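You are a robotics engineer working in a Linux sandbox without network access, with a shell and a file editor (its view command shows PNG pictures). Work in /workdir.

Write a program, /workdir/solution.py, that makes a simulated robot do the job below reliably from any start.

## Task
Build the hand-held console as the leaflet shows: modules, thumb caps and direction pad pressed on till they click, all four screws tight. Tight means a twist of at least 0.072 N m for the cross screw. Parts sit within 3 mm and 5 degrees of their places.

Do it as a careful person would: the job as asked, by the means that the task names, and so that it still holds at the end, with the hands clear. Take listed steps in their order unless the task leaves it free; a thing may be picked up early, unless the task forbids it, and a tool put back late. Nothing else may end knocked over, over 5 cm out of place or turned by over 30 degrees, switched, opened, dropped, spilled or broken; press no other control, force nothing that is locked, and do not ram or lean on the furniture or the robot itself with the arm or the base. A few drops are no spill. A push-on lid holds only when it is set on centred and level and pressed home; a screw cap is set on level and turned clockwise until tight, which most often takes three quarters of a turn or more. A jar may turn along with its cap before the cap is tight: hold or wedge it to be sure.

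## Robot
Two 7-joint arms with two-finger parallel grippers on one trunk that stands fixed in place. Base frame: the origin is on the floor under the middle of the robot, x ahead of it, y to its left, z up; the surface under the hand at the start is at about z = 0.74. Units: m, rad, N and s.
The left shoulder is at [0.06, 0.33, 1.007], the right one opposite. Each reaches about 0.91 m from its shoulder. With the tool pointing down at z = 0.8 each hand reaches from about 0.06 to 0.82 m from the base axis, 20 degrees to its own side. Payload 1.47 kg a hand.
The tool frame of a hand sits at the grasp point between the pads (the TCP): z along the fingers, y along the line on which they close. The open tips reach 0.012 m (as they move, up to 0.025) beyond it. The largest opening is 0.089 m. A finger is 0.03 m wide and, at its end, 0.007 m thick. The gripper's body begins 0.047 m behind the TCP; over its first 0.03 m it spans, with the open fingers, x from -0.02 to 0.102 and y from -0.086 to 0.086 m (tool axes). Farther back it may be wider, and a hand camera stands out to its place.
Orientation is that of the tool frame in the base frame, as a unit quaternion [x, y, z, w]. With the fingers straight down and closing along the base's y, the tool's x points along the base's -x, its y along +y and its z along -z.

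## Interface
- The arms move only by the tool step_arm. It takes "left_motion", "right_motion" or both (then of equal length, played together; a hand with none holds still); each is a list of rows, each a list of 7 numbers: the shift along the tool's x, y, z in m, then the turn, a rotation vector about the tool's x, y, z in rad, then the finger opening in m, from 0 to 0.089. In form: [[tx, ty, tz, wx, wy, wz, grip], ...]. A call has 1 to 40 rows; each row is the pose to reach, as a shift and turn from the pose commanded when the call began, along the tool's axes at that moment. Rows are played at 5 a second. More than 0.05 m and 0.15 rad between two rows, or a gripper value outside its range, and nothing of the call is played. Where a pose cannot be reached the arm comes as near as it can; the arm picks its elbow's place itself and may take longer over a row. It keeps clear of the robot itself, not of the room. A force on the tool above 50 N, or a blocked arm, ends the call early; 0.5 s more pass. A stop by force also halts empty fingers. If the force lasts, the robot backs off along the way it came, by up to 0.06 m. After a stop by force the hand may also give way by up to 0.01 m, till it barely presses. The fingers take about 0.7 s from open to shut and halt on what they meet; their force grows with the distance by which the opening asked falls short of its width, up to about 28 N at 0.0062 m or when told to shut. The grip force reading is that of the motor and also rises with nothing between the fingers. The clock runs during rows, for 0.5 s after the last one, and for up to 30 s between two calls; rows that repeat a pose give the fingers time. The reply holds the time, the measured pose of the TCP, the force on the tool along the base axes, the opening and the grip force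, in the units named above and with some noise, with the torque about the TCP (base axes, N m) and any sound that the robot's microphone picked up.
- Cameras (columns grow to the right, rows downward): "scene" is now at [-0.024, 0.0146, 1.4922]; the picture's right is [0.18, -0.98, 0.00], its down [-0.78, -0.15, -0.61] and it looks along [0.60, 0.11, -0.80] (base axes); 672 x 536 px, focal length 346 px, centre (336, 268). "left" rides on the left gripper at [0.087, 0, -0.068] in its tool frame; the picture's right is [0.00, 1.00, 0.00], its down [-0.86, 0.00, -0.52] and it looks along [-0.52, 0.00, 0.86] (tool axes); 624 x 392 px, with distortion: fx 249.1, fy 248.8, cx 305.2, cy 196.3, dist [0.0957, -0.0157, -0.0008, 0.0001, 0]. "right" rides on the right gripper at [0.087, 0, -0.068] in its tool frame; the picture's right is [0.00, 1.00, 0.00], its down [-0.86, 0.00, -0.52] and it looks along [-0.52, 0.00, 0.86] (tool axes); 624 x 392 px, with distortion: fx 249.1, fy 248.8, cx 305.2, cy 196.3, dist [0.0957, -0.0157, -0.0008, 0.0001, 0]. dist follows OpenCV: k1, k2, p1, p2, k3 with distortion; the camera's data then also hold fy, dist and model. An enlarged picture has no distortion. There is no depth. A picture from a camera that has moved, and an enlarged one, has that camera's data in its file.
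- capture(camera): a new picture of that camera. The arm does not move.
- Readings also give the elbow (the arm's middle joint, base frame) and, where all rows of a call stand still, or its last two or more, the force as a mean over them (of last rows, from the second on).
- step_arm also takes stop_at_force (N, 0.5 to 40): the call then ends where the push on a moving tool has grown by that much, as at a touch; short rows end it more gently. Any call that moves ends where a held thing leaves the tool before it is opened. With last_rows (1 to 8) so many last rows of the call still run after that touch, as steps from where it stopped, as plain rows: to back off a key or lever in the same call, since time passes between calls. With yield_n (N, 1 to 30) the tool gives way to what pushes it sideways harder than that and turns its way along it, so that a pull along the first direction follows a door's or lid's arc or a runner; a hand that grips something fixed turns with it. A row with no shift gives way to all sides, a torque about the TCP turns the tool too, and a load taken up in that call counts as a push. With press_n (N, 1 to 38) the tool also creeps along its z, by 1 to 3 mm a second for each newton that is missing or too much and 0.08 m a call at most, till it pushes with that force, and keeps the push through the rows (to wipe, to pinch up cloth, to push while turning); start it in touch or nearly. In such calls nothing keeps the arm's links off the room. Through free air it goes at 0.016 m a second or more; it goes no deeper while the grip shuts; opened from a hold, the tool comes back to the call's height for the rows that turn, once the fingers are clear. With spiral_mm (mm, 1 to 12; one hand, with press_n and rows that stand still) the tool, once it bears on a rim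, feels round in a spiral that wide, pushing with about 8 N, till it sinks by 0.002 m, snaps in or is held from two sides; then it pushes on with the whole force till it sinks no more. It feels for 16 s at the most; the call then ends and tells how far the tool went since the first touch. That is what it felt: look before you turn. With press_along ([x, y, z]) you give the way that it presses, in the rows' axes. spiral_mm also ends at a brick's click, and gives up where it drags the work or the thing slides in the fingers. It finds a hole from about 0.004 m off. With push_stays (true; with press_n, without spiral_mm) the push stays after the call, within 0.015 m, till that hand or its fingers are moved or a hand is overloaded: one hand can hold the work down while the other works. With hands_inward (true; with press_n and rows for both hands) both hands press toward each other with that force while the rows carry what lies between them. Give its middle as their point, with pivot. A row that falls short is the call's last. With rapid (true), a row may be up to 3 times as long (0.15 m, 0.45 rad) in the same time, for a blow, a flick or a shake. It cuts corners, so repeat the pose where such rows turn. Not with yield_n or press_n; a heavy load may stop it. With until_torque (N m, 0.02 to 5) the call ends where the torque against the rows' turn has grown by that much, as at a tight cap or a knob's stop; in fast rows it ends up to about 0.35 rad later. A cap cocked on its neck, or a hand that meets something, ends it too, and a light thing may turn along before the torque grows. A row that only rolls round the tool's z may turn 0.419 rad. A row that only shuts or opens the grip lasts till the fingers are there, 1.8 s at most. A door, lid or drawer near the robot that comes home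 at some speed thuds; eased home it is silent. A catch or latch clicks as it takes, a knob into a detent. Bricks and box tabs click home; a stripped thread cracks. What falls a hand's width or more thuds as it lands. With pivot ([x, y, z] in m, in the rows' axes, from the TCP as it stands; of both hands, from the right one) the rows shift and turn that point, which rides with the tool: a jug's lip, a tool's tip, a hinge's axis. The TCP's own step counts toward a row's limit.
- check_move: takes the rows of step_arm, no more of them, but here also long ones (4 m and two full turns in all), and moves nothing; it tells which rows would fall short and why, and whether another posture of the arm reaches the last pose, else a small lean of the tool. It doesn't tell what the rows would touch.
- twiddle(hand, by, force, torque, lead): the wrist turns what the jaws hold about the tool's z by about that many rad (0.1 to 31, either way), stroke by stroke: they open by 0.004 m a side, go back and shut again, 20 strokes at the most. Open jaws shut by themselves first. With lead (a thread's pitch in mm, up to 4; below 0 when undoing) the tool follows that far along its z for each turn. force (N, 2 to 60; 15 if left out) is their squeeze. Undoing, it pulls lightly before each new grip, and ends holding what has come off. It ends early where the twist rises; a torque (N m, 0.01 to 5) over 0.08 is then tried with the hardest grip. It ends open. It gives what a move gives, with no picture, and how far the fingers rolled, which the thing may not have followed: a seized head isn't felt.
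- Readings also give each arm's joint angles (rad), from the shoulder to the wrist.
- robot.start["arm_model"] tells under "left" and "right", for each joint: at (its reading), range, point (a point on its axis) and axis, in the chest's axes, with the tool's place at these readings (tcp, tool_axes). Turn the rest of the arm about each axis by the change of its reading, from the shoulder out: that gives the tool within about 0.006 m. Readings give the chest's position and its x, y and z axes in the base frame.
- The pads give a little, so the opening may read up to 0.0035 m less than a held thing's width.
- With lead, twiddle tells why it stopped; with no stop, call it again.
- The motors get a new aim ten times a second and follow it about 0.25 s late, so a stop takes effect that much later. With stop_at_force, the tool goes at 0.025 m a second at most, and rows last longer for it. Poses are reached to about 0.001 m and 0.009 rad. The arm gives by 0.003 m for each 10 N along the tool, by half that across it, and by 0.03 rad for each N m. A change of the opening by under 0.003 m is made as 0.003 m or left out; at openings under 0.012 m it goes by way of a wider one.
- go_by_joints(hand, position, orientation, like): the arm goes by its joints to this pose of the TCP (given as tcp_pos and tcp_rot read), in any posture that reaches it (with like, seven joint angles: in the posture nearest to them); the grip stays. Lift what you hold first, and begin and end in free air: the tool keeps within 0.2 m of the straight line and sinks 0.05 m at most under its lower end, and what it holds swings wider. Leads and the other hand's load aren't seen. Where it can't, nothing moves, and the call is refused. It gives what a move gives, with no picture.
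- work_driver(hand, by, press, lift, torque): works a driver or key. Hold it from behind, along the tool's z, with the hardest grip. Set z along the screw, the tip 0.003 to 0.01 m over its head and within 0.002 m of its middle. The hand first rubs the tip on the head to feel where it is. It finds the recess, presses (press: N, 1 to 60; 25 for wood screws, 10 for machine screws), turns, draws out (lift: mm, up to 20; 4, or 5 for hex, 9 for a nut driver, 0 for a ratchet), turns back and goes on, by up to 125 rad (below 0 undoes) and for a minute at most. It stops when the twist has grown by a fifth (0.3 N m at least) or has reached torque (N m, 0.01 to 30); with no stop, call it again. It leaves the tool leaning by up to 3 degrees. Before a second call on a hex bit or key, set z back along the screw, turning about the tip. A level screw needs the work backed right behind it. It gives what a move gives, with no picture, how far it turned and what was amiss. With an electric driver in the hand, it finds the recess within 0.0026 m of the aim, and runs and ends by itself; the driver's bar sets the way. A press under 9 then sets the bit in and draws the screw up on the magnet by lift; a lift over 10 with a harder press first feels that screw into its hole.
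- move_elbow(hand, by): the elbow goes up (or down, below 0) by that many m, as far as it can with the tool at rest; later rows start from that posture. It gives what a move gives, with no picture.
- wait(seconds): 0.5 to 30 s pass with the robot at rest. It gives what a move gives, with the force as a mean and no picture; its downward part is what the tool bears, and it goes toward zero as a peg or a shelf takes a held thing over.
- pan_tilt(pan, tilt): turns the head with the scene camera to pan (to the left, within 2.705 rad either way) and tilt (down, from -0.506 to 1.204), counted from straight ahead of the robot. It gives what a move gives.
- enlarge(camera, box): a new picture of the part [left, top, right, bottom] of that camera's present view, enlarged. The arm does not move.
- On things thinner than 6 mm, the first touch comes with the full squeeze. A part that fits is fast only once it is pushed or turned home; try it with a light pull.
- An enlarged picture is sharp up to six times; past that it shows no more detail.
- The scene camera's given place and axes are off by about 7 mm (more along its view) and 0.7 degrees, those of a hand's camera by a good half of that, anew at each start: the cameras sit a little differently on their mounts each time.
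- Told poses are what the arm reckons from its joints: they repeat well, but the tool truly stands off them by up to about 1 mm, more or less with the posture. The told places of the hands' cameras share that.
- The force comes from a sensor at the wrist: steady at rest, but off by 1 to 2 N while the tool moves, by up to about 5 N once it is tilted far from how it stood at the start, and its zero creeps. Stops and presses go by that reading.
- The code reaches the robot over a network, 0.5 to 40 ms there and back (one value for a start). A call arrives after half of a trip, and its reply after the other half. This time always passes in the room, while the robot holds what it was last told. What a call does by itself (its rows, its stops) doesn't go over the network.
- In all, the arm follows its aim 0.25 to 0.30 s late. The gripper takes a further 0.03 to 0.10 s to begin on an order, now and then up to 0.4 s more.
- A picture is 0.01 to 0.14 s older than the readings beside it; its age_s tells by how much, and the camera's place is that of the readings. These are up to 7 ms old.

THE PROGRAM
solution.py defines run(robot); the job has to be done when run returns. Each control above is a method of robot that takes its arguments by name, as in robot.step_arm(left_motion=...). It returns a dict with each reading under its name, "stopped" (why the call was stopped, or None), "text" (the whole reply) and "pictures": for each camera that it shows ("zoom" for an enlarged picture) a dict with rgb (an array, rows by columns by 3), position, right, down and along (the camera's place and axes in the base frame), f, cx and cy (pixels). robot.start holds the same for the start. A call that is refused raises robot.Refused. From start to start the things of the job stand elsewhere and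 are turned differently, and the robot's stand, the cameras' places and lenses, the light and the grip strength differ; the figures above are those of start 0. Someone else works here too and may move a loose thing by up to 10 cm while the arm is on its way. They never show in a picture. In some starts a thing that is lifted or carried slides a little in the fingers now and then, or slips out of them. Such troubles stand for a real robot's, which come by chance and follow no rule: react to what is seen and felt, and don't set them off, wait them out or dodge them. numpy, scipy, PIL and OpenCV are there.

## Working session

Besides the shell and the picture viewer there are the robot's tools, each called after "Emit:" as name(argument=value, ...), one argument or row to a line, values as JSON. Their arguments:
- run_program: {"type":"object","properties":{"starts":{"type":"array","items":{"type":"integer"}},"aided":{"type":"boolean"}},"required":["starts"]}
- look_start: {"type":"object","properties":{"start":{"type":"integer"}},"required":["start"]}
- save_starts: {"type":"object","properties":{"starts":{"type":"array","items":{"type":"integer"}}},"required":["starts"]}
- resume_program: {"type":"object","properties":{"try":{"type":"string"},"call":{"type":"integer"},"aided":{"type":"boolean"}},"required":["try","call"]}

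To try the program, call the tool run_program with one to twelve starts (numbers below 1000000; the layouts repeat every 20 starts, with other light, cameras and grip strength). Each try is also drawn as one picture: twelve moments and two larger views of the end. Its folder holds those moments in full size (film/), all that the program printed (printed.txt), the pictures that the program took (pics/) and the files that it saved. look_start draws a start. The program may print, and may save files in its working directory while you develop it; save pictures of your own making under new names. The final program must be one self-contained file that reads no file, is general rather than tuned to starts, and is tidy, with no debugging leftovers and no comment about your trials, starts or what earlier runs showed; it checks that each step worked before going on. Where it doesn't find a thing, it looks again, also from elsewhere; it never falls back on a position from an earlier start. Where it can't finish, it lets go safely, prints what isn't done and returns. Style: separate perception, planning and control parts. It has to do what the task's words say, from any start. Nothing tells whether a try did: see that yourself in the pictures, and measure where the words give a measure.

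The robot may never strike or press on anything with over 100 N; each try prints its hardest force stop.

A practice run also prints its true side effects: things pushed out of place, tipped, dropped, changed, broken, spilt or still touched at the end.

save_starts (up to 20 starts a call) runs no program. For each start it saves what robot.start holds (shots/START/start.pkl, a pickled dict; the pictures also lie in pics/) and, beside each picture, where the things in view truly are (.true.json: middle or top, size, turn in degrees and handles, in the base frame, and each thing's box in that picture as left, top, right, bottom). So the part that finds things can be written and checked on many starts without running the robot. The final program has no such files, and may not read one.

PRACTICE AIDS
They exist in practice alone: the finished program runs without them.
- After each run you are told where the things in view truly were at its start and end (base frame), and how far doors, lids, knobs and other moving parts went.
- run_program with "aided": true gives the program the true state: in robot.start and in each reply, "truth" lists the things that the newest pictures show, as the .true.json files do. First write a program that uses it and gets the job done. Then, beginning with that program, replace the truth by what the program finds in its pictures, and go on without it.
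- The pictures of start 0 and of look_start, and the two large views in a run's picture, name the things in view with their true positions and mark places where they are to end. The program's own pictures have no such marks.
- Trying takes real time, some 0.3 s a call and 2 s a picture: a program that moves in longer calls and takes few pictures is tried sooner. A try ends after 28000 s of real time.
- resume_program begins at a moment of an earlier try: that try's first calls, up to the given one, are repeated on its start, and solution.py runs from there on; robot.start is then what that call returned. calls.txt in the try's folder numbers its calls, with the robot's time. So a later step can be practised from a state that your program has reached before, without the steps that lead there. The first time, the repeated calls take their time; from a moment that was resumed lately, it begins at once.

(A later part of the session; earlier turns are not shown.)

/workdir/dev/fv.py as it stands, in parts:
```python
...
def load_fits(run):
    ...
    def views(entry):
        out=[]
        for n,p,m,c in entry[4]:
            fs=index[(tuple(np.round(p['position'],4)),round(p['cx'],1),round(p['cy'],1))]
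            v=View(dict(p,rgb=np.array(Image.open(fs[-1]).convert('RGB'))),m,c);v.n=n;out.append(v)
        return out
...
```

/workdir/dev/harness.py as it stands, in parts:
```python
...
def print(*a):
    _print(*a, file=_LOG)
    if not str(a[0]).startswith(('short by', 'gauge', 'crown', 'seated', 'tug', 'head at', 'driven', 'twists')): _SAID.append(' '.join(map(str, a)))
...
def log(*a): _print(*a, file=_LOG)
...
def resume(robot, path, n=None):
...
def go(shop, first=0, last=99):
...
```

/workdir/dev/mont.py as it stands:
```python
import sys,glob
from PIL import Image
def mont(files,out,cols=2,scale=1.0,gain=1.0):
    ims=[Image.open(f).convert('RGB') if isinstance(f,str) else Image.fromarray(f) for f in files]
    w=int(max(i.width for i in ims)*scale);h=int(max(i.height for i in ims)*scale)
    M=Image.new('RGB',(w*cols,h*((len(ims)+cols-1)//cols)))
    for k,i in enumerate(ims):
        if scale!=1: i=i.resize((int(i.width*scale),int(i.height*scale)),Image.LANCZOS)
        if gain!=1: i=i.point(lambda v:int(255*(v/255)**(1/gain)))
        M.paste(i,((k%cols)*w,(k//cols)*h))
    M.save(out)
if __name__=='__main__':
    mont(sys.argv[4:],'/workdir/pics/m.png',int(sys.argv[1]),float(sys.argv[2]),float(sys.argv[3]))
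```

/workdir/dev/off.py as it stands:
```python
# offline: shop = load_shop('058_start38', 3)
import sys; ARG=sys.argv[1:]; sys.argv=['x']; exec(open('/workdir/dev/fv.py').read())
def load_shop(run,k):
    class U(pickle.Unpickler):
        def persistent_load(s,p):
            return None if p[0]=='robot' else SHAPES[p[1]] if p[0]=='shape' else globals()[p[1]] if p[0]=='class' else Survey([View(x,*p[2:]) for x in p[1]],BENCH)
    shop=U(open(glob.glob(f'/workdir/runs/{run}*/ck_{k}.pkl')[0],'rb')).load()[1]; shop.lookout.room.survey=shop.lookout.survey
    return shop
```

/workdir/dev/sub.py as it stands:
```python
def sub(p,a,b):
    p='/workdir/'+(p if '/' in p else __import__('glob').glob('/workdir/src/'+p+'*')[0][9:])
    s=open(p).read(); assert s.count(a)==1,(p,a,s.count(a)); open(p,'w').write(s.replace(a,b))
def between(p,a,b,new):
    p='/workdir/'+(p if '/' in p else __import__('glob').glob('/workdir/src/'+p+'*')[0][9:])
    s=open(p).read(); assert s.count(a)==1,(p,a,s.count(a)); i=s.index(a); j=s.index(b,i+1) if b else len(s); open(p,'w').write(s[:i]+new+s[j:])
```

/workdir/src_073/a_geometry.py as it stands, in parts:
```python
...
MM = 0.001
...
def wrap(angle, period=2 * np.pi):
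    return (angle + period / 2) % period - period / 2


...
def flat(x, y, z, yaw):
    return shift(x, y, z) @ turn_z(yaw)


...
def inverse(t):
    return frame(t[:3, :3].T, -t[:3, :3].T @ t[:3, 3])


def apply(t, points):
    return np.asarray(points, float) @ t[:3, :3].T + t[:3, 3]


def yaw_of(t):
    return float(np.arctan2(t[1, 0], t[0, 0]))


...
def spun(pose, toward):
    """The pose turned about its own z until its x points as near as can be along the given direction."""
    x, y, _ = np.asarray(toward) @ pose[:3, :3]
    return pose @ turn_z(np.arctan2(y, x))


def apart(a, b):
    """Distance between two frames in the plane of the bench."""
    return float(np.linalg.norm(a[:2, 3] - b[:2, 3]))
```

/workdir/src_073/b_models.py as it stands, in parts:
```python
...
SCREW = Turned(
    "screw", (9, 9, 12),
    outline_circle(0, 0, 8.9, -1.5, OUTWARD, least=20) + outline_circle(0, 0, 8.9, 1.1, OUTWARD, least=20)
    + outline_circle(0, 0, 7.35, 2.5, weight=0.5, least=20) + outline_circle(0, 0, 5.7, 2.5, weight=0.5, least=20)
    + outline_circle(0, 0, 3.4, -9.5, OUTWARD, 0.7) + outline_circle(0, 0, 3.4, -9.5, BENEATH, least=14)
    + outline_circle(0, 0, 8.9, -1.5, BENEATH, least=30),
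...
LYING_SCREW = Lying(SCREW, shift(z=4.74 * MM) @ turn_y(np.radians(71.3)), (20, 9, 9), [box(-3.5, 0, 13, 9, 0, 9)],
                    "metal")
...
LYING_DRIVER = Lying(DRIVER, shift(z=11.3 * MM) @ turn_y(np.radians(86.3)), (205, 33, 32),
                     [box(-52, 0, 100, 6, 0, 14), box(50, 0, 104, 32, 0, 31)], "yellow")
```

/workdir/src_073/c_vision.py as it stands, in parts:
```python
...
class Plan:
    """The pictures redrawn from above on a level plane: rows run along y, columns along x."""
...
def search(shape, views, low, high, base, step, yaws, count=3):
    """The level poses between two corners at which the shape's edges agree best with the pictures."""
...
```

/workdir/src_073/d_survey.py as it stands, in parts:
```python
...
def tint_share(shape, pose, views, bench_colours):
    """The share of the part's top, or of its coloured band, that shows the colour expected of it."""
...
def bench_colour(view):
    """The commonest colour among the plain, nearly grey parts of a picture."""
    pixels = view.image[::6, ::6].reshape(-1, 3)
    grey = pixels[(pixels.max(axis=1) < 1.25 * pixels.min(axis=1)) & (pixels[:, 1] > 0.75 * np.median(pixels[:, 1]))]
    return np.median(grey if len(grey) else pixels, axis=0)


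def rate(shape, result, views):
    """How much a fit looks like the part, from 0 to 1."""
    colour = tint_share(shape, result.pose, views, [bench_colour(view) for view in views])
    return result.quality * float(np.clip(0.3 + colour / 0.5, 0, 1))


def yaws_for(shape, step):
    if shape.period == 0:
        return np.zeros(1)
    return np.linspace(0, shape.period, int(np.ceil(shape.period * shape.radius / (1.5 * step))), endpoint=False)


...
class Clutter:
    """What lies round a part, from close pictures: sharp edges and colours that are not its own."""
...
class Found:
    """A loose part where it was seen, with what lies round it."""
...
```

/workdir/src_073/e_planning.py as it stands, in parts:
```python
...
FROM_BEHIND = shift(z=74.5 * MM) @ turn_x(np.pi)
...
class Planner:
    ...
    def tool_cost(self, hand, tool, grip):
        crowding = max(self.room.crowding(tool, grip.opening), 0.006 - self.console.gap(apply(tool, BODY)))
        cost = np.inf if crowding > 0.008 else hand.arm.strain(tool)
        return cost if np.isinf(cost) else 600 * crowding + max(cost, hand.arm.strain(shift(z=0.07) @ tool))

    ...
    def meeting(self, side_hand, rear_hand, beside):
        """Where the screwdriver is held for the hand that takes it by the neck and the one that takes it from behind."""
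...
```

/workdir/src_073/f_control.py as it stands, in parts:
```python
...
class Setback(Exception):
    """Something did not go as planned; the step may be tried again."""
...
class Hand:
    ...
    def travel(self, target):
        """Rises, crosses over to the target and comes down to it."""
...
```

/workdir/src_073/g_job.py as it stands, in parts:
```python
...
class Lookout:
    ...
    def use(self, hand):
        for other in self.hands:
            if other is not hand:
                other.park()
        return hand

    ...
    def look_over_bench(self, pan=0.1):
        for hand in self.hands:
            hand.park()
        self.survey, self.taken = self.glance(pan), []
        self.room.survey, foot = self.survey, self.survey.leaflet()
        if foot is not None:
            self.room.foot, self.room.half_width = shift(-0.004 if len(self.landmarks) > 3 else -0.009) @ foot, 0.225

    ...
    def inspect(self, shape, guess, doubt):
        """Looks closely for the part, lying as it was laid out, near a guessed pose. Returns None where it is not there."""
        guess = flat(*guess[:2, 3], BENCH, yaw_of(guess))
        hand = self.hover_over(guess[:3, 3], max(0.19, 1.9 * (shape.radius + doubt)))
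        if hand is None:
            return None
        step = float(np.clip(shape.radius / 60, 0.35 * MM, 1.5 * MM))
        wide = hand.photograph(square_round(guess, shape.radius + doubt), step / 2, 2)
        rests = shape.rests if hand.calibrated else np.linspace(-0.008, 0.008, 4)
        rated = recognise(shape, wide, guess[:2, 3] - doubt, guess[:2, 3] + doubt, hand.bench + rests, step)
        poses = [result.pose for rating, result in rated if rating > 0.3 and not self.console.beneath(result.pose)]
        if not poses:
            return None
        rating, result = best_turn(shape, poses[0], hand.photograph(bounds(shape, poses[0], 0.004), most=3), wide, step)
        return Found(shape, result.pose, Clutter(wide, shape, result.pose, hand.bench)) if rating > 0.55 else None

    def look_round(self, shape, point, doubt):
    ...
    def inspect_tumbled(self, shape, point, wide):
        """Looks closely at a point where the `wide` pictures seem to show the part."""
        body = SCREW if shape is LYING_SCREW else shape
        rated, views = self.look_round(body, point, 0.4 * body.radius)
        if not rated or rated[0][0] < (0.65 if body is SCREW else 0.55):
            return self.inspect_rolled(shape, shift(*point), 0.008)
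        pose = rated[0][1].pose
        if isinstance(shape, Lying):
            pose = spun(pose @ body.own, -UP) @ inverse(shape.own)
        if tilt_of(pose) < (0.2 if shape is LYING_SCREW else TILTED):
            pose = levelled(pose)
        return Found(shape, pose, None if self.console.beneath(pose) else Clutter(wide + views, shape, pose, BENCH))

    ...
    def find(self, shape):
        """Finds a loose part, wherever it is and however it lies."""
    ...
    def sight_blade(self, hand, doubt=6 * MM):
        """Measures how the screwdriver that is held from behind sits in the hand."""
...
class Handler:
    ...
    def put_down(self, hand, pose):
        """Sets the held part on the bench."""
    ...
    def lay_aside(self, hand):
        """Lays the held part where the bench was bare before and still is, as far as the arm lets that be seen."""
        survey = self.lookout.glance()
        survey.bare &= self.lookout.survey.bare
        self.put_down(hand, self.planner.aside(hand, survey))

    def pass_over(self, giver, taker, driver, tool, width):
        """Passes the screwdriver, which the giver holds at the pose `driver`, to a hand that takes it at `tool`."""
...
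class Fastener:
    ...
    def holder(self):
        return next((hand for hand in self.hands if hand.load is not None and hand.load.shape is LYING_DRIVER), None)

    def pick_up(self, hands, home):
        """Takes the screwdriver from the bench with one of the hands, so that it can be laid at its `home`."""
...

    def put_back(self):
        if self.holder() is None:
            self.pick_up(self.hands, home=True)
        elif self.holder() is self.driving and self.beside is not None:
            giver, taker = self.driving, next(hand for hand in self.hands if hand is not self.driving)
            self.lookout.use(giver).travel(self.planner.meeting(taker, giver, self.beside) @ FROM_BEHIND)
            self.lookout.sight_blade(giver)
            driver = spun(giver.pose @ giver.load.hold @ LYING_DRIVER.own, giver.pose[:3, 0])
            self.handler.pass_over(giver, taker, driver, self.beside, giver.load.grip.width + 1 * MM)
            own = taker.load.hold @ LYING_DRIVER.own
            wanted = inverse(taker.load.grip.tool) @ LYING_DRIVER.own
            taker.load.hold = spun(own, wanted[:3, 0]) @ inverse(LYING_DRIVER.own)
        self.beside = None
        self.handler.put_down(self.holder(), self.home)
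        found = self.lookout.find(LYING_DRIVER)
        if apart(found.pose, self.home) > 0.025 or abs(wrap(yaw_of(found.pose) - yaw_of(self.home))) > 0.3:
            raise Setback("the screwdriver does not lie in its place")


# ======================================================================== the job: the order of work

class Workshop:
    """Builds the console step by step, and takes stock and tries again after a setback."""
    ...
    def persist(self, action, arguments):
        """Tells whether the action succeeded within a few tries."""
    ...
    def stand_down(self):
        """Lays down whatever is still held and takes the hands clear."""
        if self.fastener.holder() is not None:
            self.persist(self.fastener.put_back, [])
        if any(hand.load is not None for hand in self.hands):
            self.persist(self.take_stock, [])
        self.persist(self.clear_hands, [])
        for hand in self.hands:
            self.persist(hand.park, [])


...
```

```bash
cd /workdir; cat dev/load.py | head -20; cat > dev/scr.py <<'EOF'
exec(open('/workdir/dev/off.py').read())
import re
out=[]
for run in sorted(glob.glob('/workdir/runs/07[13]_*')+glob.glob('/workdir/runs/059_*')+glob.glob('/workdir/runs/06[4-8]_*')):
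    name=run.split('/')[-1]
    try: F,views=load_fits(name)
    except Exception as e: print(name,e); continue
    L=open(run+'/log.txt').read()
    for e in F:
        if e[0]=='best_turn' and e[1]=='screw':
            n=e[4][0][0]
            m=re.search(r'best_turn screw \[%d\].*rating ([0-9.]+)'%n,L)
            if not m: continue
            try: v=views(e)[0]
            except Exception: continue
            pose=e[2]
            plan=Plan([v],pose[:2,3]-0.02,pose[:2,3]+0.02,pose[2,3]+4*MM,0.2*MM)
            out.append((name,n,float(m.group(1)),pose,plan.image.astype(np.float16),plan.valid,plan.points.astype(np.float32)))
pickle.dump(out,open('/tmp/scr.pkl','wb')); print(len(out))
EOF
./mk; time python3 dev/scr.py; grep -n "^class Plan" -A42 src/c_vision.py
```

```text
import sys,pickle,glob,time,json;sys.path.insert(0,'/workdir/dev')
for _f in sorted(glob.glob('/workdir/src/*.py')): exec(compile(open(_f).read(),_f,'exec'))
from mont import mont
np.set_printoptions(precision=2,suppress=True,linewidth=200)
def truth(s):
    T={}
    for c in ['scene','left','right']:
        for t in json.load(open(f'/workdir/shots/{s%20}/pics/000_{c}.true.json'))['things']: T[(t['name'],tuple(t['centre']))]=t
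    return list(T.values())
def bright(rgb): return (255*(rgb/255)**.7).astype(np.uint8)
def overlay(shape,pose,v,im=None,col=(255,0,255)):
    im=bright(v.rgb) if im is None else im
    P=edge_matches(shape,pose,v,.0005); P=(*P[:3],P[3]*P[4])
    for u,w in zip(v.project(P[0])[0],P[3]): cv2.circle(im,(int(u[0]*8),int(u[1]*8)),8,col if w>0 else (255,255,0),-1,cv2.LINE_AA,3)
    return im
def fmt(X): return '(%.1f %.1f %.1f yaw %.1f tilt %.1f)'%(*(X[:3,3]*1e3),np.degrees(yaw_of(X)),np.degrees(tilt_of(X)))
def planpic(p): return np.clip(p.image.transpose(1,0,2)[::-1,::-1],0,255).astype(np.uint8)
227
73:class Plan:
74-    """The pictures redrawn from above on a level plane: rows run along y, columns along x."""
75-
76-    def __init__(self, views, low, high, height, step):
77-        self.low, self.step, self.height, self.eye = np.array(low, float), step, height, views[0].eye
78-        xs, ys = (np.arange(a, b + step / 2, step) for a, b in zip(low, high))
79-        self.points = np.stack([*np.meshgrid(xs, ys), np.full((len(ys), len(xs)), height)], axis=-1)
80-        total = np.zeros(self.points.shape, np.float32)
81-        weight = np.zeros(self.points.shape[:2], np.float32)
82-        for view in views:
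83-            pixels, depth = view.project(self.points)
84-            rows, columns = view.image.shape[:2]
85-            inward = np.minimum(pixels, [columns - 1, rows - 1] - pixels).min(axis=-1)
86-            share = np.clip(inward, 0, 40).astype(np.float32)
87-            if not share.any():
88-                continue
89-            spread = 0.45 * step * view.focal / np.median(depth)
90-            image = cv2.GaussianBlur(view.image, (0, 0), spread) if spread > 0.8 else view.image
91-            share *= ~view.masked(pixels)
92-            total += view.sample(pixels, image) * share[..., None]
93-            weight += share
94-        self.valid = cv2.erode((weight > 0).astype(np.uint8), np.ones((3, 3), np.uint8)) > 0
95-        self.image = total / np.maximum(weight, 1e-6)[..., None]
96-
97-    def cells(self, points):
98-        cells = np.round((np.asarray(points)[..., :2] - self.low) / self.step).astype(int)
99-        return np.clip(cells[..., 1], 0, self.valid.shape[0] - 1), np.clip(cells[..., 0], 0, self.valid.shape[1] - 1)
100-
101-    def covered_by(self, shape, pose, margin):
102-        """The cells that a part hides from the camera."""
103-        mask = np.zeros(self.valid.shape, np.uint8)
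104-        square = np.array(list(itertools.product((-1, 1), (-1, 1))))
105-        ring = np.array([(np.cos(a), np.sin(a)) for a in np.arange(16) * np.pi / 8])
106-        for x, y, hx, hy, bottom, top, is_round in shape.solids:
107-            rim = (ring if is_round else square) * [hx, hy] + [x, y]
108-            corners = apply(pose, [(*point, z) for point in rim for z in (0, top)])
109-            corners = self.eye + (corners - self.eye) * ((self.height - self.eye[2]) / (corners[:, 2:] - self.eye[2]))
110-            cells = np.round((corners[:, :2] - self.low) / self.step).astype(np.int32)
111-            cv2.fillConvexPoly(mask, cv2.convexHull(cells), 1)
112-        return cv2.dilate(mask, disc(2 * margin / self.step)) > 0
113-
114-    def tensor(self):
115-        gx, gy = (cv2.Sobel(self.image, cv2.CV_32F, *order, scale=0.125) * self.valid[..., None]
real	0m20.872s
user	0m7.584s
sys	0m1.885s
```

```bash
cd /workdir; cat > dev/scr2.py <<'EOF'
exec(open('/workdir/dev/load.py').read())
from PIL import Image
D=pickle.load(open('/tmp/scr.pkl','rb'))
rows=[]
for name,n,r,pose,im,valid,pts in D:
    im=im.astype(np.float32); loc=apply(inverse(pose),pts.reshape(-1,3)).reshape(pts.shape)*1e3
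    x,y=loc[...,0],loc[...,1]
    g=im.mean(axis=2); 
    detail=np.abs(g-cv2.GaussianBlur(g,(0,0),3))
    noise=np.median(detail[valid])
    ring=valid&(np.hypot(x+3.5,y)>10)&(np.hypot(x+3.5,y)<16)
    b=np.median(g[ring]) if ring.any() else 100
    shank=(x>-8)&(x<-3)&(abs(y)<2); head=(x>-1.2)&(x<1.5)&(abs(y)<3.5)
    f=lambda m:(np.std(g[m])/b, np.mean(np.abs(g[m]/b-1)))
    rows.append((name,n,r,*f(shank),*f(head),np.mean(g[ring]<0.55*b)))
    rows[-1]+= (np.clip(im.transpose(1,0,2)[::-1,::-1]*1.4,0,255).astype(np.uint8)[30:170,30:170],)
rows.sort(key=lambda r:r[3])
print('by shank std'); 
for r in rows[:28]: print(r[0][:3],r[0][9:],r[1],np.array(r[2:8]))
rows.sort(key=lambda r:r[5])
print('by head std'); 
for r in rows[:22]: print(r[0][:3],r[0][9:],r[1],np.array(r[2:8]))
T=np.array([r[2:8] for r in rows if r[2]>.78]); print(np.percentile(T,[0,2,10,50,90,100],axis=0))
EOF
python3 dev/scr2.py
```

```text
by shank std
073 116 938 [0.46 0.01 0.01 0.17 0.2  0.  ]
073 117 1109 [0.54 0.02 0.02 0.08 0.54 0.03]
073 116 799 [0.76 0.02 0.03 0.06 0.51 0.02]
073 117 1067 [0.56 0.02 0.03 0.08 0.53 0.03]
073 117 928 [0.55 0.02 0.03 0.08 0.54 0.03]
073 117 1640 [0.53 0.02 0.02 0.07 0.54 0.03]
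067 53 1203 [0.51 0.02 0.05 0.04 0.56 0.01]
073 117 1155 [0.53 0.02 0.03 0.05 0.57 0.02]
059 40 840 [0.38 0.02 0.02 0.19 0.22 0.  ]
073 117 1504 [0.54 0.03 0.03 0.04 0.56 0.  ]
059 58 704 [0.93 0.04 0.21 0.17 0.16 0.  ]
073 118 674 [0.95 0.04 0.22 0.18 0.17 0.  ]
059 56 594 [0.8  0.04 0.24 0.14 0.14 0.  ]
073 112 678 [0.96 0.04 0.23 0.17 0.18 0.  ]
073 118 618 [0.89 0.04 0.22 0.19 0.17 0.  ]
059 42 519 [1.01 0.04 0.2  0.15 0.15 0.  ]
071 104 975 [0.96 0.04 0.19 0.16 0.15 0.  ]
071 111 540 [1.08 0.04 0.2  0.13 0.12 0.  ]
071 102 661 [1.11 0.04 0.2  0.14 0.16 0.  ]
073 116 897 [0.55 0.04 0.05 0.06 0.35 0.  ]
059 43 703 [1.04 0.04 0.19 0.12 0.12 0.  ]
071 101 544 [1.06 0.04 0.2  0.14 0.13 0.  ]
073 116 573 [0.92 0.04 0.21 0.16 0.14 0.  ]
073 123 496 [0.96 0.05 0.24 0.16 0.16 0.  ]
059 57 595 [1.05 0.05 0.22 0.15 0.16 0.  ]
073 123 602 [1.08 0.05 0.22 0.12 0.14 0.  ]
073 122 491 [1.09 0.05 0.19 0.14 0.15 0.  ]
073 123 758 [0.91 0.05 0.23 0.14 0.15 0.  ]
by head std
073 117 854 [0.59 0.24 0.27 0.03 0.23 0.  ]
073 117 969 [0.59 0.24 0.26 0.03 0.23 0.  ]
073 117 988 [0.52 0.24 0.27 0.03 0.23 0.  ]
073 117 873 [0.49 0.24 0.26 0.03 0.22 0.  ]
073 117 1183 [0.52 0.24 0.27 0.03 0.22 0.  ]
067 53 1203 [0.51 0.02 0.05 0.04 0.56 0.01]
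073 117 1504 [0.54 0.03 0.03 0.04 0.56 0.  ]
073 117 894 [0.54 0.24 0.27 0.04 0.22 0.  ]
073 117 950 [0.59 0.25 0.28 0.04 0.22 0.  ]
073 117 1222 [0.54 0.07 0.07 0.04 0.57 0.02]
073 117 1178 [0.54 0.08 0.07 0.05 0.57 0.02]
073 117 835 [0.55 0.24 0.28 0.05 0.22 0.  ]
073 117 1155 [0.53 0.02 0.03 0.05 0.57 0.02]
073 116 799 [0.76 0.02 0.03 0.06 0.51 0.02]
073 117 1041 [0.51 0.25 0.28 0.06 0.22 0.  ]
073 116 856 [0.65 0.05 0.03 0.06 0.53 0.02]
073 116 897 [0.55 0.04 0.05 0.06 0.35 0.  ]
073 117 1009 [0.53 0.24 0.26 0.06 0.22 0.  ]
073 117 1640 [0.53 0.02 0.02 0.07 0.54 0.03]
073 117 928 [0.55 0.02 0.03 0.08 0.54 0.03]
073 117 1067 [0.56 0.02 0.03 0.08 0.53 0.03]
073 117 1109 [0.54 0.02 0.02 0.08 0.54 0.03]
[[0.79 0.04 0.09 0.12 0.09 0.  ]
 [0.8  0.04 0.11 0.12 0.1  0.  ]
 [0.84 0.05 0.15 0.14 0.11 0.  ]
 [0.94 0.07 0.2  0.17 0.15 0.  ]
 [1.07 0.1  0.23 0.24 0.19 0.  ]
 [1.15 0.19 0.27 0.32 0.26 0.  ]]
```

```bash
cd /workdir; cat > /tmp/e2.py <<'EOF'
exec(open('dev/sub.py').read())
between('d_', 'def rate(shape, result, views):', 'def yaws_for(', '''def steel_look(pose, views):
    """How well a lying screw at this pose shows a head with facets, and a shank that stands out from the bench."""
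    plan = Plan(views, pose[:2, 3] - 0.018, pose[:2, 3] + 0.018, pose[2, 3] + 4 * MM, 0.2 * MM)
    x, y, _ = apply(inverse(pose), plan.points[plan.valid]).T / MM
    grey = plan.image[plan.valid].mean(axis=1)
    head, shank = grey[(np.abs(x) < 1.4) & (np.abs(y) < 3.5)], grey[(np.abs(x + 5.5) < 2.5) & (np.abs(y) < 2)]
    if not (head.size and shank.size):
        return 0.0
    bench = np.median(grey)
    return float(min(1.0, head.std() / (0.11 * bench)) * min(1.0, np.abs(shank - bench).mean() / (0.09 * bench)))


def rate(shape, result, views):
    """How much a fit looks like the part, from 0 to 1."""
    colour = tint_share(shape, result.pose, views, [bench_colour(view) for view in views])
    look = steel_look(result.pose, views) if shape is LYING_SCREW else 1.0
    return result.quality * look * float(np.clip(0.3 + colour / 0.5, 0, 1))


''')
between('g_', '    def put_back(self):', '\n\n# ======================================================================== the job: the order', '''    def held_from_behind(self):
        return self.holder() is not None and self.holder() is self.driving and self.beside is not None

    def take_by_the_neck(self):
        """Passes the screwdriver back from the hand that drives to the other one."""
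        giver, taker = self.driving, next(hand for hand in self.hands if hand is not self.driving)
        self.lookout.use(giver).travel(self.planner.meeting(taker, giver, self.beside) @ FROM_BEHIND)
        self.lookout.sight_blade(giver)
        driver = spun(giver.pose @ giver.load.hold @ LYING_DRIVER.own, giver.pose[:3, 0])
        self.handler.pass_over(giver, taker, driver, self.beside, giver.load.grip.width + 1 * MM)
        own = taker.load.hold @ LYING_DRIVER.own
        wanted = inverse(taker.load.grip.tool) @ LYING_DRIVER.own
        taker.load.hold = spun(own, wanted[:3, 0]) @ inverse(LYING_DRIVER.own)

    def put_back(self):
        """Lays the screwdriver where it was found, by way of a place on the bench if the holding hand cannot."""
        if self.held_from_behind():
            self.take_by_the_neck()
        self.beside, hand = None, self.holder()
        if hand is not None and np.isinf(self.planner.tool_cost(hand, self.home @ inverse(hand.load.hold), hand.load.grip)):
            self.handler.lay_aside(hand)
        if self.holder() is None:
            self.pick_up(self.hands, home=True)
        self.handler.put_down(self.holder(), self.home)
        found = self.lookout.find(LYING_DRIVER)
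        if apart(found.pose, self.home) > 0.025 or abs(wrap(yaw_of(found.pose) - yaw_of(self.home))) > 0.3:
            raise Setback("the screwdriver does not lie in its place")
''')
between('g_', '        if any(hand.load is not None for hand in self.hands):\n            self.persist(self.take_stock', '        self.persist(self.clear_hands', '''        for hand in self.hands:
            if hand.load is not None and not self.fastener.held_from_behind():
                self.persist(self.handler.lay_aside, [hand])
''')
EOF
python3 /tmp/e2.py; ./mk; grep -n "def stand_down" -A14 src/g_job.py; grep -n "def relay_places" -A28 src/e_planning.py
cat > dev/scr3.py <<'EOF'
exec(open('/workdir/dev/off.py').read())
import re
R=[]
for run in sorted(glob.glob('/workdir/runs/07[13]_*')+glob.glob('/workdir/runs/059_*')+glob.glob('/workdir/runs/06[4-8]_*')):
    name=run.split('/')[-1]
    try: F,views=load_fits(name)
    except Exception as e: continue
    L=open(run+'/log.txt').read(); wide=None
    for e in F:
        if e[0]=='recognise' and e[1]=='screw': wide=e
        if e[0]=='best_turn' and e[1]=='screw':
            n=e[4][0][0]; m=re.search(r'best_turn screw \[%d\].*rating ([0-9.]+)'%n,L)
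            if not m: continue
            try: R.append((name,n,float(m.group(1)),steel_look(e[2],views(wide)),steel_look(e[2],views(e))))
            except Exception as x: print(x)
for r in sorted(R,key=lambda r:r[2]*r[3]):
    if r[2]*r[3]<.76: print(r[0][:3],r[0][9:],r[1],'%.2f %.2f %.2f -> %.2f;'%(*r[2:],r[2]*r[3]),end=' ')
EOF
python3 dev/scr3.py
```

```text
827:    def stand_down(self):
828-        """Lays down whatever is still held and takes the hands clear."""
829-        if self.fastener.holder() is not None:
830-            self.persist(self.fastener.put_back, [])
831-        for hand in self.hands:
832-            if hand.load is not None and not self.fastener.held_from_behind():
833-                self.persist(self.handler.lay_aside, [hand])
834-        self.persist(self.clear_hands, [])
835-        for hand in self.hands:
836-            self.persist(hand.park, [])
837-
838-
839-def run(robot):
840-    shop = Workshop(robot)
841-    left_over = shop.work_through(shop.tasks())
267:def relay_places(survey, shape, pose, shoulders):
268-    """Free places for a part that both hands reach, the best first."""
269-    room = survey.room(without=[(shape, pose)])
270-    found = []
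271-    for yaw, places, spare in free_places(survey, room, shape.size, 0.012, np.radians(np.arange(0, 180, 30))):
272-        reach = np.linalg.norm(places[:, None] - np.array(shoulders)[:, :2], axis=2)
273-        cost = (10 * np.clip(np.maximum(reach - 0.58, 0.36 - reach), 0, None).sum(axis=1)
274-                + 30 * np.clip(0.045 - spare, 0, None) + 0.5 * np.linalg.norm(places - pose[:2, 3], axis=1)
275-                + 20 * np.clip(survey.front_edge() + 0.06 + shape.radius / 2 - places[:, 0], 0, None))
276-        if len(places):
277-            found += [(cost.min(), flat(*places[np.argmin(cost)], survey.height, yaw + turn)) for turn in (0, np.pi)]
278-    return sorted(found, key=lambda entry: entry[0])
279-
280-
281-def work_spot(survey, seen_at, shoulders):
282-    """Where the back shell is best built on: within reach of the nearer hand for sure, and of both if possible."""
283-    room = survey.room(without=[(BACK, seen_at)])
284-    near, far = sorted(shoulders, key=lambda shoulder: np.linalg.norm(shoulder - seen_at[:3, 3]))
285-    best = np.inf, seen_at
286-    here = [(yaw_of(seen_at), seen_at[None, :2, 3], np.array([0.03]))]
287-    options = free_places(survey, room, BACK.size, 0.012, yaw_of(seen_at) + np.radians(np.arange(-90, 90, 10)))
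288-    for moved, (yaw, places, spare) in enumerate(itertools.chain(here, options)):
289-        if not len(places):
290-            continue
291-        corners, ends = (places[:, None] + apply(turn_z(yaw), points)[:, :2]
292-                         for points in (corners_of(BACK)[::2], [(-0.086, 0, 0), (0.086, 0, 0)]))
293-        first, second = np.linalg.norm(corners - near[:2], axis=2), np.linalg.norm(ends - far[:2], axis=2)
294-        cost = (40 * np.clip(np.maximum(first - 0.68, 0.29 - first), 0, None).max(axis=1)
295-                + np.clip(15 * np.maximum(second - 0.65, 0.33 - second).max(axis=1), 0, 0.9) + 0.5 * second.max(axis=1)
073 117 1155 0.53 0.15 0.16 -> 0.08; 073 116 938 0.46 0.19 0.17 -> 0.09; 073 117 1504 0.54 0.16 0.14 -> 0.09; 067 53 1203 0.51 0.18 0.19 -> 0.09; 059 40 840 0.38 0.25 0.24 -> 0.09; 073 117 1222 0.54 0.21 0.23 -> 0.11; 073 117 1640 0.53 0.23 0.21 -> 0.12; 073 117 1109 0.54 0.23 0.24 -> 0.12; 073 117 928 0.55 0.24 0.23 -> 0.13; 073 117 1067 0.56 0.23 0.24 -> 0.13; 073 116 856 0.65 0.21 0.23 -> 0.14; 073 117 1178 0.54 0.28 0.29 -> 0.15; 073 116 897 0.55 0.30 0.32 -> 0.17; 073 116 799 0.76 0.23 0.23 -> 0.17; 073 117 969 0.59 0.42 0.45 -> 0.25; 073 117 854 0.59 0.44 0.34 -> 0.26; 073 117 873 0.49 0.56 0.58 -> 0.28; 073 117 988 0.52 0.63 0.57 -> 0.33; 073 117 1183 0.52 0.65 0.61 -> 0.34; 059 40 1199 0.35 1.00 1.00 -> 0.35; 059 40 804 0.36 1.00 1.00 -> 0.36; 059 40 1328 0.36 1.00 1.00 -> 0.36; 059 40 1178 0.37 1.00 1.00 -> 0.37; 073 117 1009 0.53 0.70 0.98 -> 0.37; 059 40 594 0.39 1.00 1.00 -> 0.39; 071 108 722 0.39 1.00 1.00 -> 0.39; 073 117 950 0.59 0.68 0.78 -> 0.40; 073 117 923 0.42 1.00 1.00 -> 0.42; 059 40 987 0.43 1.00 1.00 -> 0.43; 059 40 1057 0.43 1.00 1.00 -> 0.43; 073 117 894 0.54 0.83 0.80 -> 0.45; 073 117 1604 0.49 1.00 1.00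 -> 0.49; 073 117 835 0.55 0.91 0.92 -> 0.50; 073 117 1041 0.51 1.00 0.94 -> 0.51; 073 117 1160 0.51 1.00 1.00 -> 0.51; 073 117 1631 0.51 1.00 1.00 -> 0.51; 073 117 1129 0.52 1.00 1.00 -> 0.52; 073 117 1696 0.53 1.00 1.00 -> 0.53; 073 117 1585 0.54 1.00 1.00 -> 0.54; 073 117 1657 0.55 1.00 1.00 -> 0.55; 073 117 1527 0.57 1.00 1.00 -> 0.57; 071 111 663 0.70 1.00 1.00 -> 0.70; 
```

```bash
cd /workdir; cat > /tmp/e3.py <<'EOF'
exec(open('dev/sub.py').read())
sub('d_', '''def yaws_for(''', '''def convincing(shape, rating):
    return rating > (0.65 if shape.body is SCREW else 0.55)


def yaws_for(''')
sub('g_', '''        return Found(shape, result.pose, Clutter(wide, shape, result.pose, hand.bench)) if rating > 0.55 else None
''', '''        return Found(shape, result.pose, Clutter(wide, shape, result.pose, hand.bench)) if convincing(shape, rating) else None
''')
sub('g_', '''        if not rated or rated[0][0] < (0.65 if body is SCREW else 0.55):''', '''        if not (rated and convincing(shape, rated[0][0])):''')
EOF
python3 /tmp/e3.py; grep -n "self.body\|def body" src/b_models.py; ./ln 073_start117 958 985 150; cat dev/m2.py; grep CHECKPOINT runs/073_start118/log.txt | tail -2
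```

```text
98:        self.body, self.own = self, np.eye(4)
243:        self.body, self.own = turned, own
> note_taken screw (574.5 -238.5 738.4 yaw -62.9) [931s]
 #818 t976 step r 5x[-0.08 -0.05 -61.73 0. 0. 0. 1.] p [568.5 -229.4 834.5] F [-0.2 -0.5 -0.5] M [100. -10. -10.] w9.2 g28 
> put_down right (496.0 -52.0 740.0 yaw 120.0) [932s]
 #819 t981 go_b r [0.58 0.32 -0.04 2.04 0.02 0.79 1.58] p [500.6 -62.6 833.5] F [-0.3 -0.6 0.] M [110. -20. 0.] w9.2 g28 
 #820 t982 step r 2x[0 1.] p [500.7 -62.7 833.5] F [-0.2 -0.7 0.1] M [130. -10. 0.] w9.2 g28 
 held_fit screw [821] (494.5 -51.0 805.7 yaw 122.8 tilt 7.1) q0.81 s38 moved [1.46 0.33 1.55 17.1 -120.99 -43.49]
 #822 t983 step r 2x[-1.91 -0.68 -1.45 -16.19 122.16 45.87 1.] p [500.7 -61.5 835.9] F [0.1 -0.5 0.3] M [110. 40. 0.] w9.2 g28 
 #823 t984 step r 5x[-5.92 -0.69 46.97 0.82 -0.85 -2.21 1.] sf5 p [500.2 -61.2 808.5] F [-0.1 -0.6 0.2] M [110. 0. 10.] w0.0 g22 STOP3
setback: the screw slipped out of the fingers
> take_stock [938s]
> clear_hands [938s]
 #824 t986 step r 2x[0 8.] p [500.3 -61.2 808.7] F [-0.2 -0.5 0.2] M [90. -10. 10.] w8.0 g0 
 #825 t987 step r 5x[0. 0. -12. 0. 0. 0. 8.] p [499.2 -59.1 820.5] F [0.1 -0.6 0.3] M [120. 30. 0.] w8.0 g0 
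 #826 t988 step r 1x[1.64 0.21 -13.26 0. 0. 0. 8.] p [498.8 -60. 833.6] F [-0.1 -0.6 0.2] M [110. 0. 0.] w8.0 g0 
> find_console [939s]
 #827 t991 go_b r [0.85 -0.33 0.04 2.65 0.02 0.44 -0.01] p [323.6 -3.7 920.4] F [1.1 -0.2 0.9] M [50. 170. 50.] w8.0 g0 
 #828 t992 step r 2x[0 89.] p [323.7 -3.7 920.3] F [1.2 -0.1 0.8] M [40. 190. 40.] w88.8 g0 
 track front shell [829, 830] (359.6 39.3 753.7 yaw -88.7 tilt 0.3) q0.82 s356 moved [0.51 -0.21 -0.53 0.69 -4.93 1.77]
> install screw [941s]
> bring screw [941s]
> fetch screw [941s]
> find screw [941s]
> inspect_fallen screw (495.7 -52.4 779.3 yaw 119.8 tilt 0.2) [941s]
> inspect_rolled screw (495.7 -52.4 779.3 yaw 119.8 tilt 0.2) [941s]
> inspect screw (495.7 -52.4 779.3 yaw 119.8 tilt 0.2) [941s]
 #831 t995 go_b r [0.68 0.11 0.01 2.4 -0.66 0.46 1.4] p [438.7 -46.1 836.5] F [1.2 -1.2 1.5] M [220. 270. 50.] w88.8 g0 
 #832 t996 step r 2x[0 89.] p [438.7 -46.2 836.4] F [1.1 -1.2 1.5] M [220. 260. 50.] w88.8 g0 
 recognise screw [833, 834] (497.3 -55.8 738.6 yaw -102.8) q0.49 s44 rating 0.49 moved 
def main(robot):
    # resumes at the checkpoint named in dev/ck.txt: "RUN K LAST"
    name, k, last = open('/workdir/dev/ck.txt').read().split()
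    Workshop.TRIES = 3
    go(resume(robot, '%s*/ck_%s.pkl' % (name, k)), int(k) + 1, int(last))
CHECKPOINT 15 call 1047
CHECKPOINT 16 call 1101
```

```bash
cd /workdir; cat > dev/m17.py <<'EOF'
def main(robot):
    Workshop.TRIES = 4
    if robot.start['time'] < 1200:
        shop = resume(robot, '073_start117/ck_11.pkl', 830)
        for h in shop.hands: h.parked = False; h.opening = h.width
        shop.lookout.last_seen[LYING_SCREW] = flat(.4957, -.0524, .7793, 2.09)
        go(shop, 12, 12)
    else:
        go(resume(robot, '073_start118/ck_16.pkl'), 17, 17)
EOF
./mk m17
```

```text
(no output)
```

Emit:
resume_program(
  try="073_start117",
  call=830,
)

```text
start 117: the program ran to its end; ended at 1159 s after 125 calls; force stops 0; side effects: none; picture: runs/074_start117/film.png
truly, at the start (base frame, m): beige back shell middle [0.576, 0.028, 0.76], turned -88.0 degrees; silver flat battery middle [0.683, 0.043, 0.745], turned 179.0 degrees; green main board middle [0.753, -0.008, 0.77], turned 83.0 degrees; black screen middle [0.718, 0.22, 0.757], turned -88.0 degrees; teal front shell middle [0.59, 0.326, 0.754], turned -96.0 degrees; round speaker middle [0.637, -0.134, 0.744], turned 33.0 degrees; round speaker middle [0.441, -0.159, 0.744], turned -63.0 degrees; blue processor module middle [0.636, -0.331, 0.747], turned -13.0 degrees; red amplifier module middle [0.412, -0.292, 0.747], turned 70.0 degrees; black thumb cap middle [0.657, -0.199, 0.748], turned -20.0 degrees; black thumb cap middle [0.703, -0.306, 0.748], turned -118.0 degrees; orange direction pad middle [0.575, -0.278, 0.747], turned -170.0 degrees; cross screw middle [0.511, -0.189, 0.744], turned -27.0 degrees; cross screw middle [0.572, -0.236, 0.744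], turned 119.0 degrees; cross screw middle [0.482, -0.28, 0.744], turned -167.0 degrees; cross screw middle [0.447, -0.109, 0.744], turned 155.0 degrees
truly, at the end (base frame, m): beige back shell middle [0.359, 0.038, 0.76], turned -89.0 degrees; silver flat battery middle [0.367, 0.038, 0.748], turned -89.0 degrees; green main board middle [0.363, 0.038, 0.769], turned -89.0 degrees; black screen middle [0.364, 0.038, 0.774], turned -89.0 degrees; teal front shell middle [0.359, 0.038, 0.769], turned -89.0 degrees; round speaker middle [0.327, 0.096, 0.747], turned -55.0 degrees; round speaker middle [0.329, -0.02, 0.747], turned -152.0 degrees; blue processor module middle [0.363, 0.062, 0.763], turned -89.0 degrees; red amplifier module middle [0.364, 0.005, 0.763], turned -90.0 degrees; black thumb cap middle [0.657, -0.199, 0.748], turned -20.0 degrees; black thumb cap middle [0.703, -0.306, 0.748], turned -118.0 degrees; orange direction pad middle [0.575, -0.278, 0.747], turned -170.0 degrees; cross screw middle [0.406, -0.072, 0.785], turned -30.0 degrees; cross screw middle [0.403, 0.149, 0.785], turned 16.0 degrees; cross screw middle [0.315, -0.073, 0.785], turned -13.0 degrees; cross screw middle [0.312, 0.148, 0.785], turned 29.0 degrees
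DONE
```

Emit:
resume_program(
  try="073_start118",
  call=1101,
)

```text
start 118: the program ran to its end; ended at 1802 s after 132 calls; force stops 0; side effects: none; picture: runs/075_start118/film.png
truly, at the start (base frame, m): beige back shell middle [0.678, 0.112, 0.76], turned -90.0 degrees; silver flat battery middle [0.549, 0.217, 0.745], turned 98.0 degrees; green main board middle [0.809, 0.086, 0.771], turned 84.0 degrees; black screen middle [0.743, 0.317, 0.757], turned -95.0 degrees; teal front shell middle [0.511, 0.415, 0.754], turned 74.0 degrees; round speaker middle [0.602, -0.07, 0.744], turned 71.0 degrees; round speaker middle [0.513, 0.073, 0.744], turned -116.0 degrees; blue processor module middle [0.642, -0.225, 0.747], turned -67.0 degrees; red amplifier module middle [0.511, -0.372, 0.747], turned 172.0 degrees; black thumb cap middle [0.747, -0.183, 0.748], turned -94.0 degrees; black thumb cap middle [0.669, -0.324, 0.748], turned 164.0 degrees; orange direction pad middle [0.543, 0.008, 0.747], turned -177.0 degrees; cross screw middle [0.589, 0.156, 0.744], turned 152.0 degrees; cross screw middle [0.684, -0.163, 0.744], turned -89.0 degrees; cross screw middle [0.62, -0.137, 0.744], turned -156.0 degrees; cross screw middle [0.64, -0.063, 0.744], turned 162.0 degrees
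truly, at the end (base frame, m): beige back shell middle [0.405, -0.117, 0.76], turned -90.0 degrees; silver flat battery middle [0.413, -0.117, 0.748], turned -90.0 degrees; green main board middle [0.409, -0.117, 0.769], turned -90.0 degrees; black screen middle [0.409, -0.117, 0.774], turned 90.0 degrees; teal front shell middle [0.405, -0.117, 0.769], turned -90.0 degrees; round speaker middle [0.374, -0.174, 0.747], turned 101.0 degrees; round speaker middle [0.374, -0.058, 0.747], turned -86.0 degrees; blue processor module middle [0.409, -0.093, 0.763], turned -90.0 degrees; black thumb cap middle [0.747, -0.183, 0.748], turned -94.0 degrees; black thumb cap middle [0.669, -0.324, 0.748], turned 164.0 degrees; orange direction pad middle [0.543, 0.008, 0.747], turned -177.0 degrees; cross screw middle [0.452, -0.006, 0.781], turned 167.0 degrees; cross screw middle [0.36, -0.006, 0.781], turned -161.0 degrees; cross screw middle [0.45, -0.228, 0.781], turned 83.0 degrees; cross screw middle [0.359, -0.227, 0.781], turned 62.0 degrees; cross screwdriver middle [0.813, -0.168, 0.755], turned -89.0 degrees
DONE
```

```bash
cd /workdir; ./ev 074_start117 30 150; ./ev 075_start118 30 150; ./ev 073_start119 400 150 | sed -n '/TASK 13/,/CHECKPOINT 13/p' | head -20;  ./ev 073_start114 400 150 | grep -B4 -A3 "setback";  ./ev 073_start115 400 150 | grep -B4 -A5 "setback"; ./ev 073_start117 900 150 | sed -n '/^1707/,$p' | head -40
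```

```text
1:TASK 12 fit the screw
13: best_turn screw [836] (496.4 -50.7 739.6 yaw 124.2 tilt 0.0) q0.48 s21 rating 0.48
18: RT screw [838..] (496.7 -50.4 748.0 yaw 58.7 tilt 4.3) q0.82 s172 rating 0.82
24: RT screw [847..] (496.9 -50.4 748.1 yaw -158.9 tilt 1.6) q0.88 s93 rating 0.88
25:> to_seat way inf 
26:> look_over_bench [469s]
34:> to_relay way 1.70 left w9 gcost 0.68 odd tilt 61 rest 2 to (520.0 -12.0 740.0 yaw -30.0 tilt 0.0)
72: best_turn screw [897] (523.2 -16.0 739.7 yaw -32.5 tilt 0.0) q0.98 s44 rating 0.98
73:> to_seat way 0.55 right w9 gcost 0.00 to (399.4 153.4 787.3 yaw 151.5 tilt 71.7)
138:CHECKPOINT 12 call 955
1:TASK 17 put the screwdriver back
45: best_turn screwdriver [1150..] (442.5 201.9 740.0 yaw -0.5 tilt 0.0) q0.91 s386 rating 0.91
46:> look_over_bench [1151s]
82: best_turn screwdriver [1192..] (449.0 107.9 739.9 yaw 0.4 tilt 0.0) q0.68 s248 rating 0.68
122: best_turn screwdriver [1232..] (812.1 -165.0 739.0 yaw 90.2 tilt 0.0) q0.87 s251 rating 0.87
123:CHECKPOINT 17 call 1233
1165:TASK 13 tighten a screw
1170:> find_on_bench screwdriver [1157s]
1180: best_turn screwdriver [1001..] (765.9 -65.4 739.5 yaw 95.9 tilt 0.0) q0.50 s188 rating 0.50
1184: best_turn screwdriver [1006..] (765.0 -65.3 740.3 yaw 95.1 tilt 0.0) q0.79 s312 rating 0.79
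1203:setback: the fingers did not close on the screwdriver
1222: best_turn screwdriver [1038..] (766.2 -65.3 739.0 yaw 95.8 tilt 0.0) q0.88 s275 rating 0.88
1237:setback: the screwdriver slipped out of the fingers
1257: best_turn screwdriver [1064..] (802.4 -62.4 738.5 yaw 86.9 tilt 0.0) q0.61 s260 rating 0.61
1351:CHECKPOINT 13 call 1161
617:> look_over_bench [628s]
624:> find_on_bench screw [638s]
632: best_turn screw [531] (477.1 -298.9 739.9 yaw 74.8 tilt 0.0) q1.10 s49 rating 1.10
633:> to_seat way 1.46 right w9 gcost 0.24 to (305.2 156.5 786.9 yaw 169.9 tilt 71.2)
830:setback: the screw does not go into its place
862: best_turn screw [724] (414.2 -133.3 739.6 yaw 30.3 tilt 0.0) q0.85 s38 rating 0.85
863:> to_seat way 1.52 left w9 gcost 0.00 to (303.9 151.6 785.9 yaw -146.7 tilt 71.3)
923:CHECKPOINT 9 call 778
864:TASK 12 fit the screw
869:> find_on_bench screw [819s]
881: best_turn screw [744] (559.5 30.5 739.7 yaw -133.6 tilt 0.0) q0.96 s42 rating 0.96
882:> to_seat way 1.21 left w9 gcost 0.00 to (411.0 -203.5 787.5 yaw -22.1 tilt 71.3)
896:setback: the screw is no longer where it was
913:> look_over_bench [840s]
920:> find_on_bench screw [851s]
928: best_turn screw [786] (483.8 19.5 740.6 yaw -153.1 tilt 0.0) q0.82 s37 rating 0.82
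929:> to_seat way 1.14 left w9 gcost 0.00 to (410.4 -203.1 787.7 yaw -21.4 tilt 71.4)
1009:CHECKPOINT 12 call 855
1707:setback: the screw does not sit in the fingers as it should
1739: best_turn screw [1585] (485.0 -112.6 738.9 yaw 122.2 tilt 0.0) q0.54 s24 rating 0.54
1740:> look_over_bench [1715s]
1747:> find_on_bench screw [1725s]
1755: best_turn screw [1604] (484.8 -113.0 739.1 yaw 111.1 tilt 0.0) q0.49 s22 rating 0.49
1763:> look_over_bench [1738s]
1777: best_turn screw [1631] (484.5 -113.0 739.0 yaw 112.7 tilt 0.0) q0.51 s23 rating 0.51
1786: best_turn screw [1640] (768.5 -328.3 738.9 yaw -4.8 tilt 0.0) q0.53 s24 rating 0.53
1787:> look_over_bench [1760s]
1801: best_turn screw [1657] (485.4 -116.3 739.1 yaw 104.7 tilt 0.0) q0.55 s24 rating 0.55
1802:> look_over_bench [1772s]
1835: best_turn screw [1696] (484.9 -112.1 739.1 yaw 116.4 tilt 0.0) q0.53 s24 rating 0.53
1840: RT screw [1698..] (484.7 -112.2 747.8 yaw 75.3 tilt 0.5) q0.84 s184 rating 0.84
1846: RT screw [1707..] (484.8 -111.9 748.7 yaw 125.6 tilt 2.1) q0.77 s85 rating 0.77
1847:> to_seat way inf 
1848:> look_over_bench [1823s]
1855:> to_relay way 1.77 right w9 gcost 0.77 odd tilt 61 rest 110 to (496.0 -52.0 740.0 yaw 30.0 tilt 0.0)
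1892: best_turn screw [1753] (498.2 -49.6 739.3 yaw 49.4 tilt 0.0) q1.07 s48 rating 1.07
1893:> to_seat way 0.36 right w9 gcost 0.00 to (399.1 153.1 785.5 yaw 150.4 tilt 71.1)
1945:CHECKPOINT 12 call 1799
1946:TASK 13 tighten a screw
1951:> find_on_bench screwdriver [1924s]
1961: best_turn screwdriver [1806..] (769.9 -229.1 738.9 yaw 89.6 tilt 0.0) q0.85 s203 rating 0.85
1976:setback: the screwdriver slipped out of the fingers
1997: best_turn screwdriver [1833..] (801.1 -226.7 740.0 yaw 88.6 tilt 0.0) q0.80 s210 rating 0.80
2090:CHECKPOINT 13 call 1929
2091:TASK 14 tighten a screw
2152:CHECKPOINT 14 call 1985
2153:TASK 15 tighten a screw
2211:CHECKPOINT 15 call 2038
2212:TASK 16 tighten a screw
2272:CHECKPOINT 16 call 2093
2273:TASK 17 put the screwdriver back
2311: best_turn screwdriver [2132..] (768.2 -229.3 739.1 yaw 88.9 tilt 0.0) q0.84 s205 rating 0.84
2312:CHECKPOINT 17 call 2133
2313:TASK 18 fit the direction pad
2318:> find_on_bench direction pad [2618s]
2325: best_turn direction pad [2138] (576.2 -277.3 739.4 yaw 10.5 tilt 0.0) q1.00 s48 rating 1.00
2326:> to_seat way 0.06 right w27 gcost 0.00 to (342.7 129.9 776.6 yaw 90.4 tilt 0.2)
2371:CHECKPOINT 18 call 2179
```

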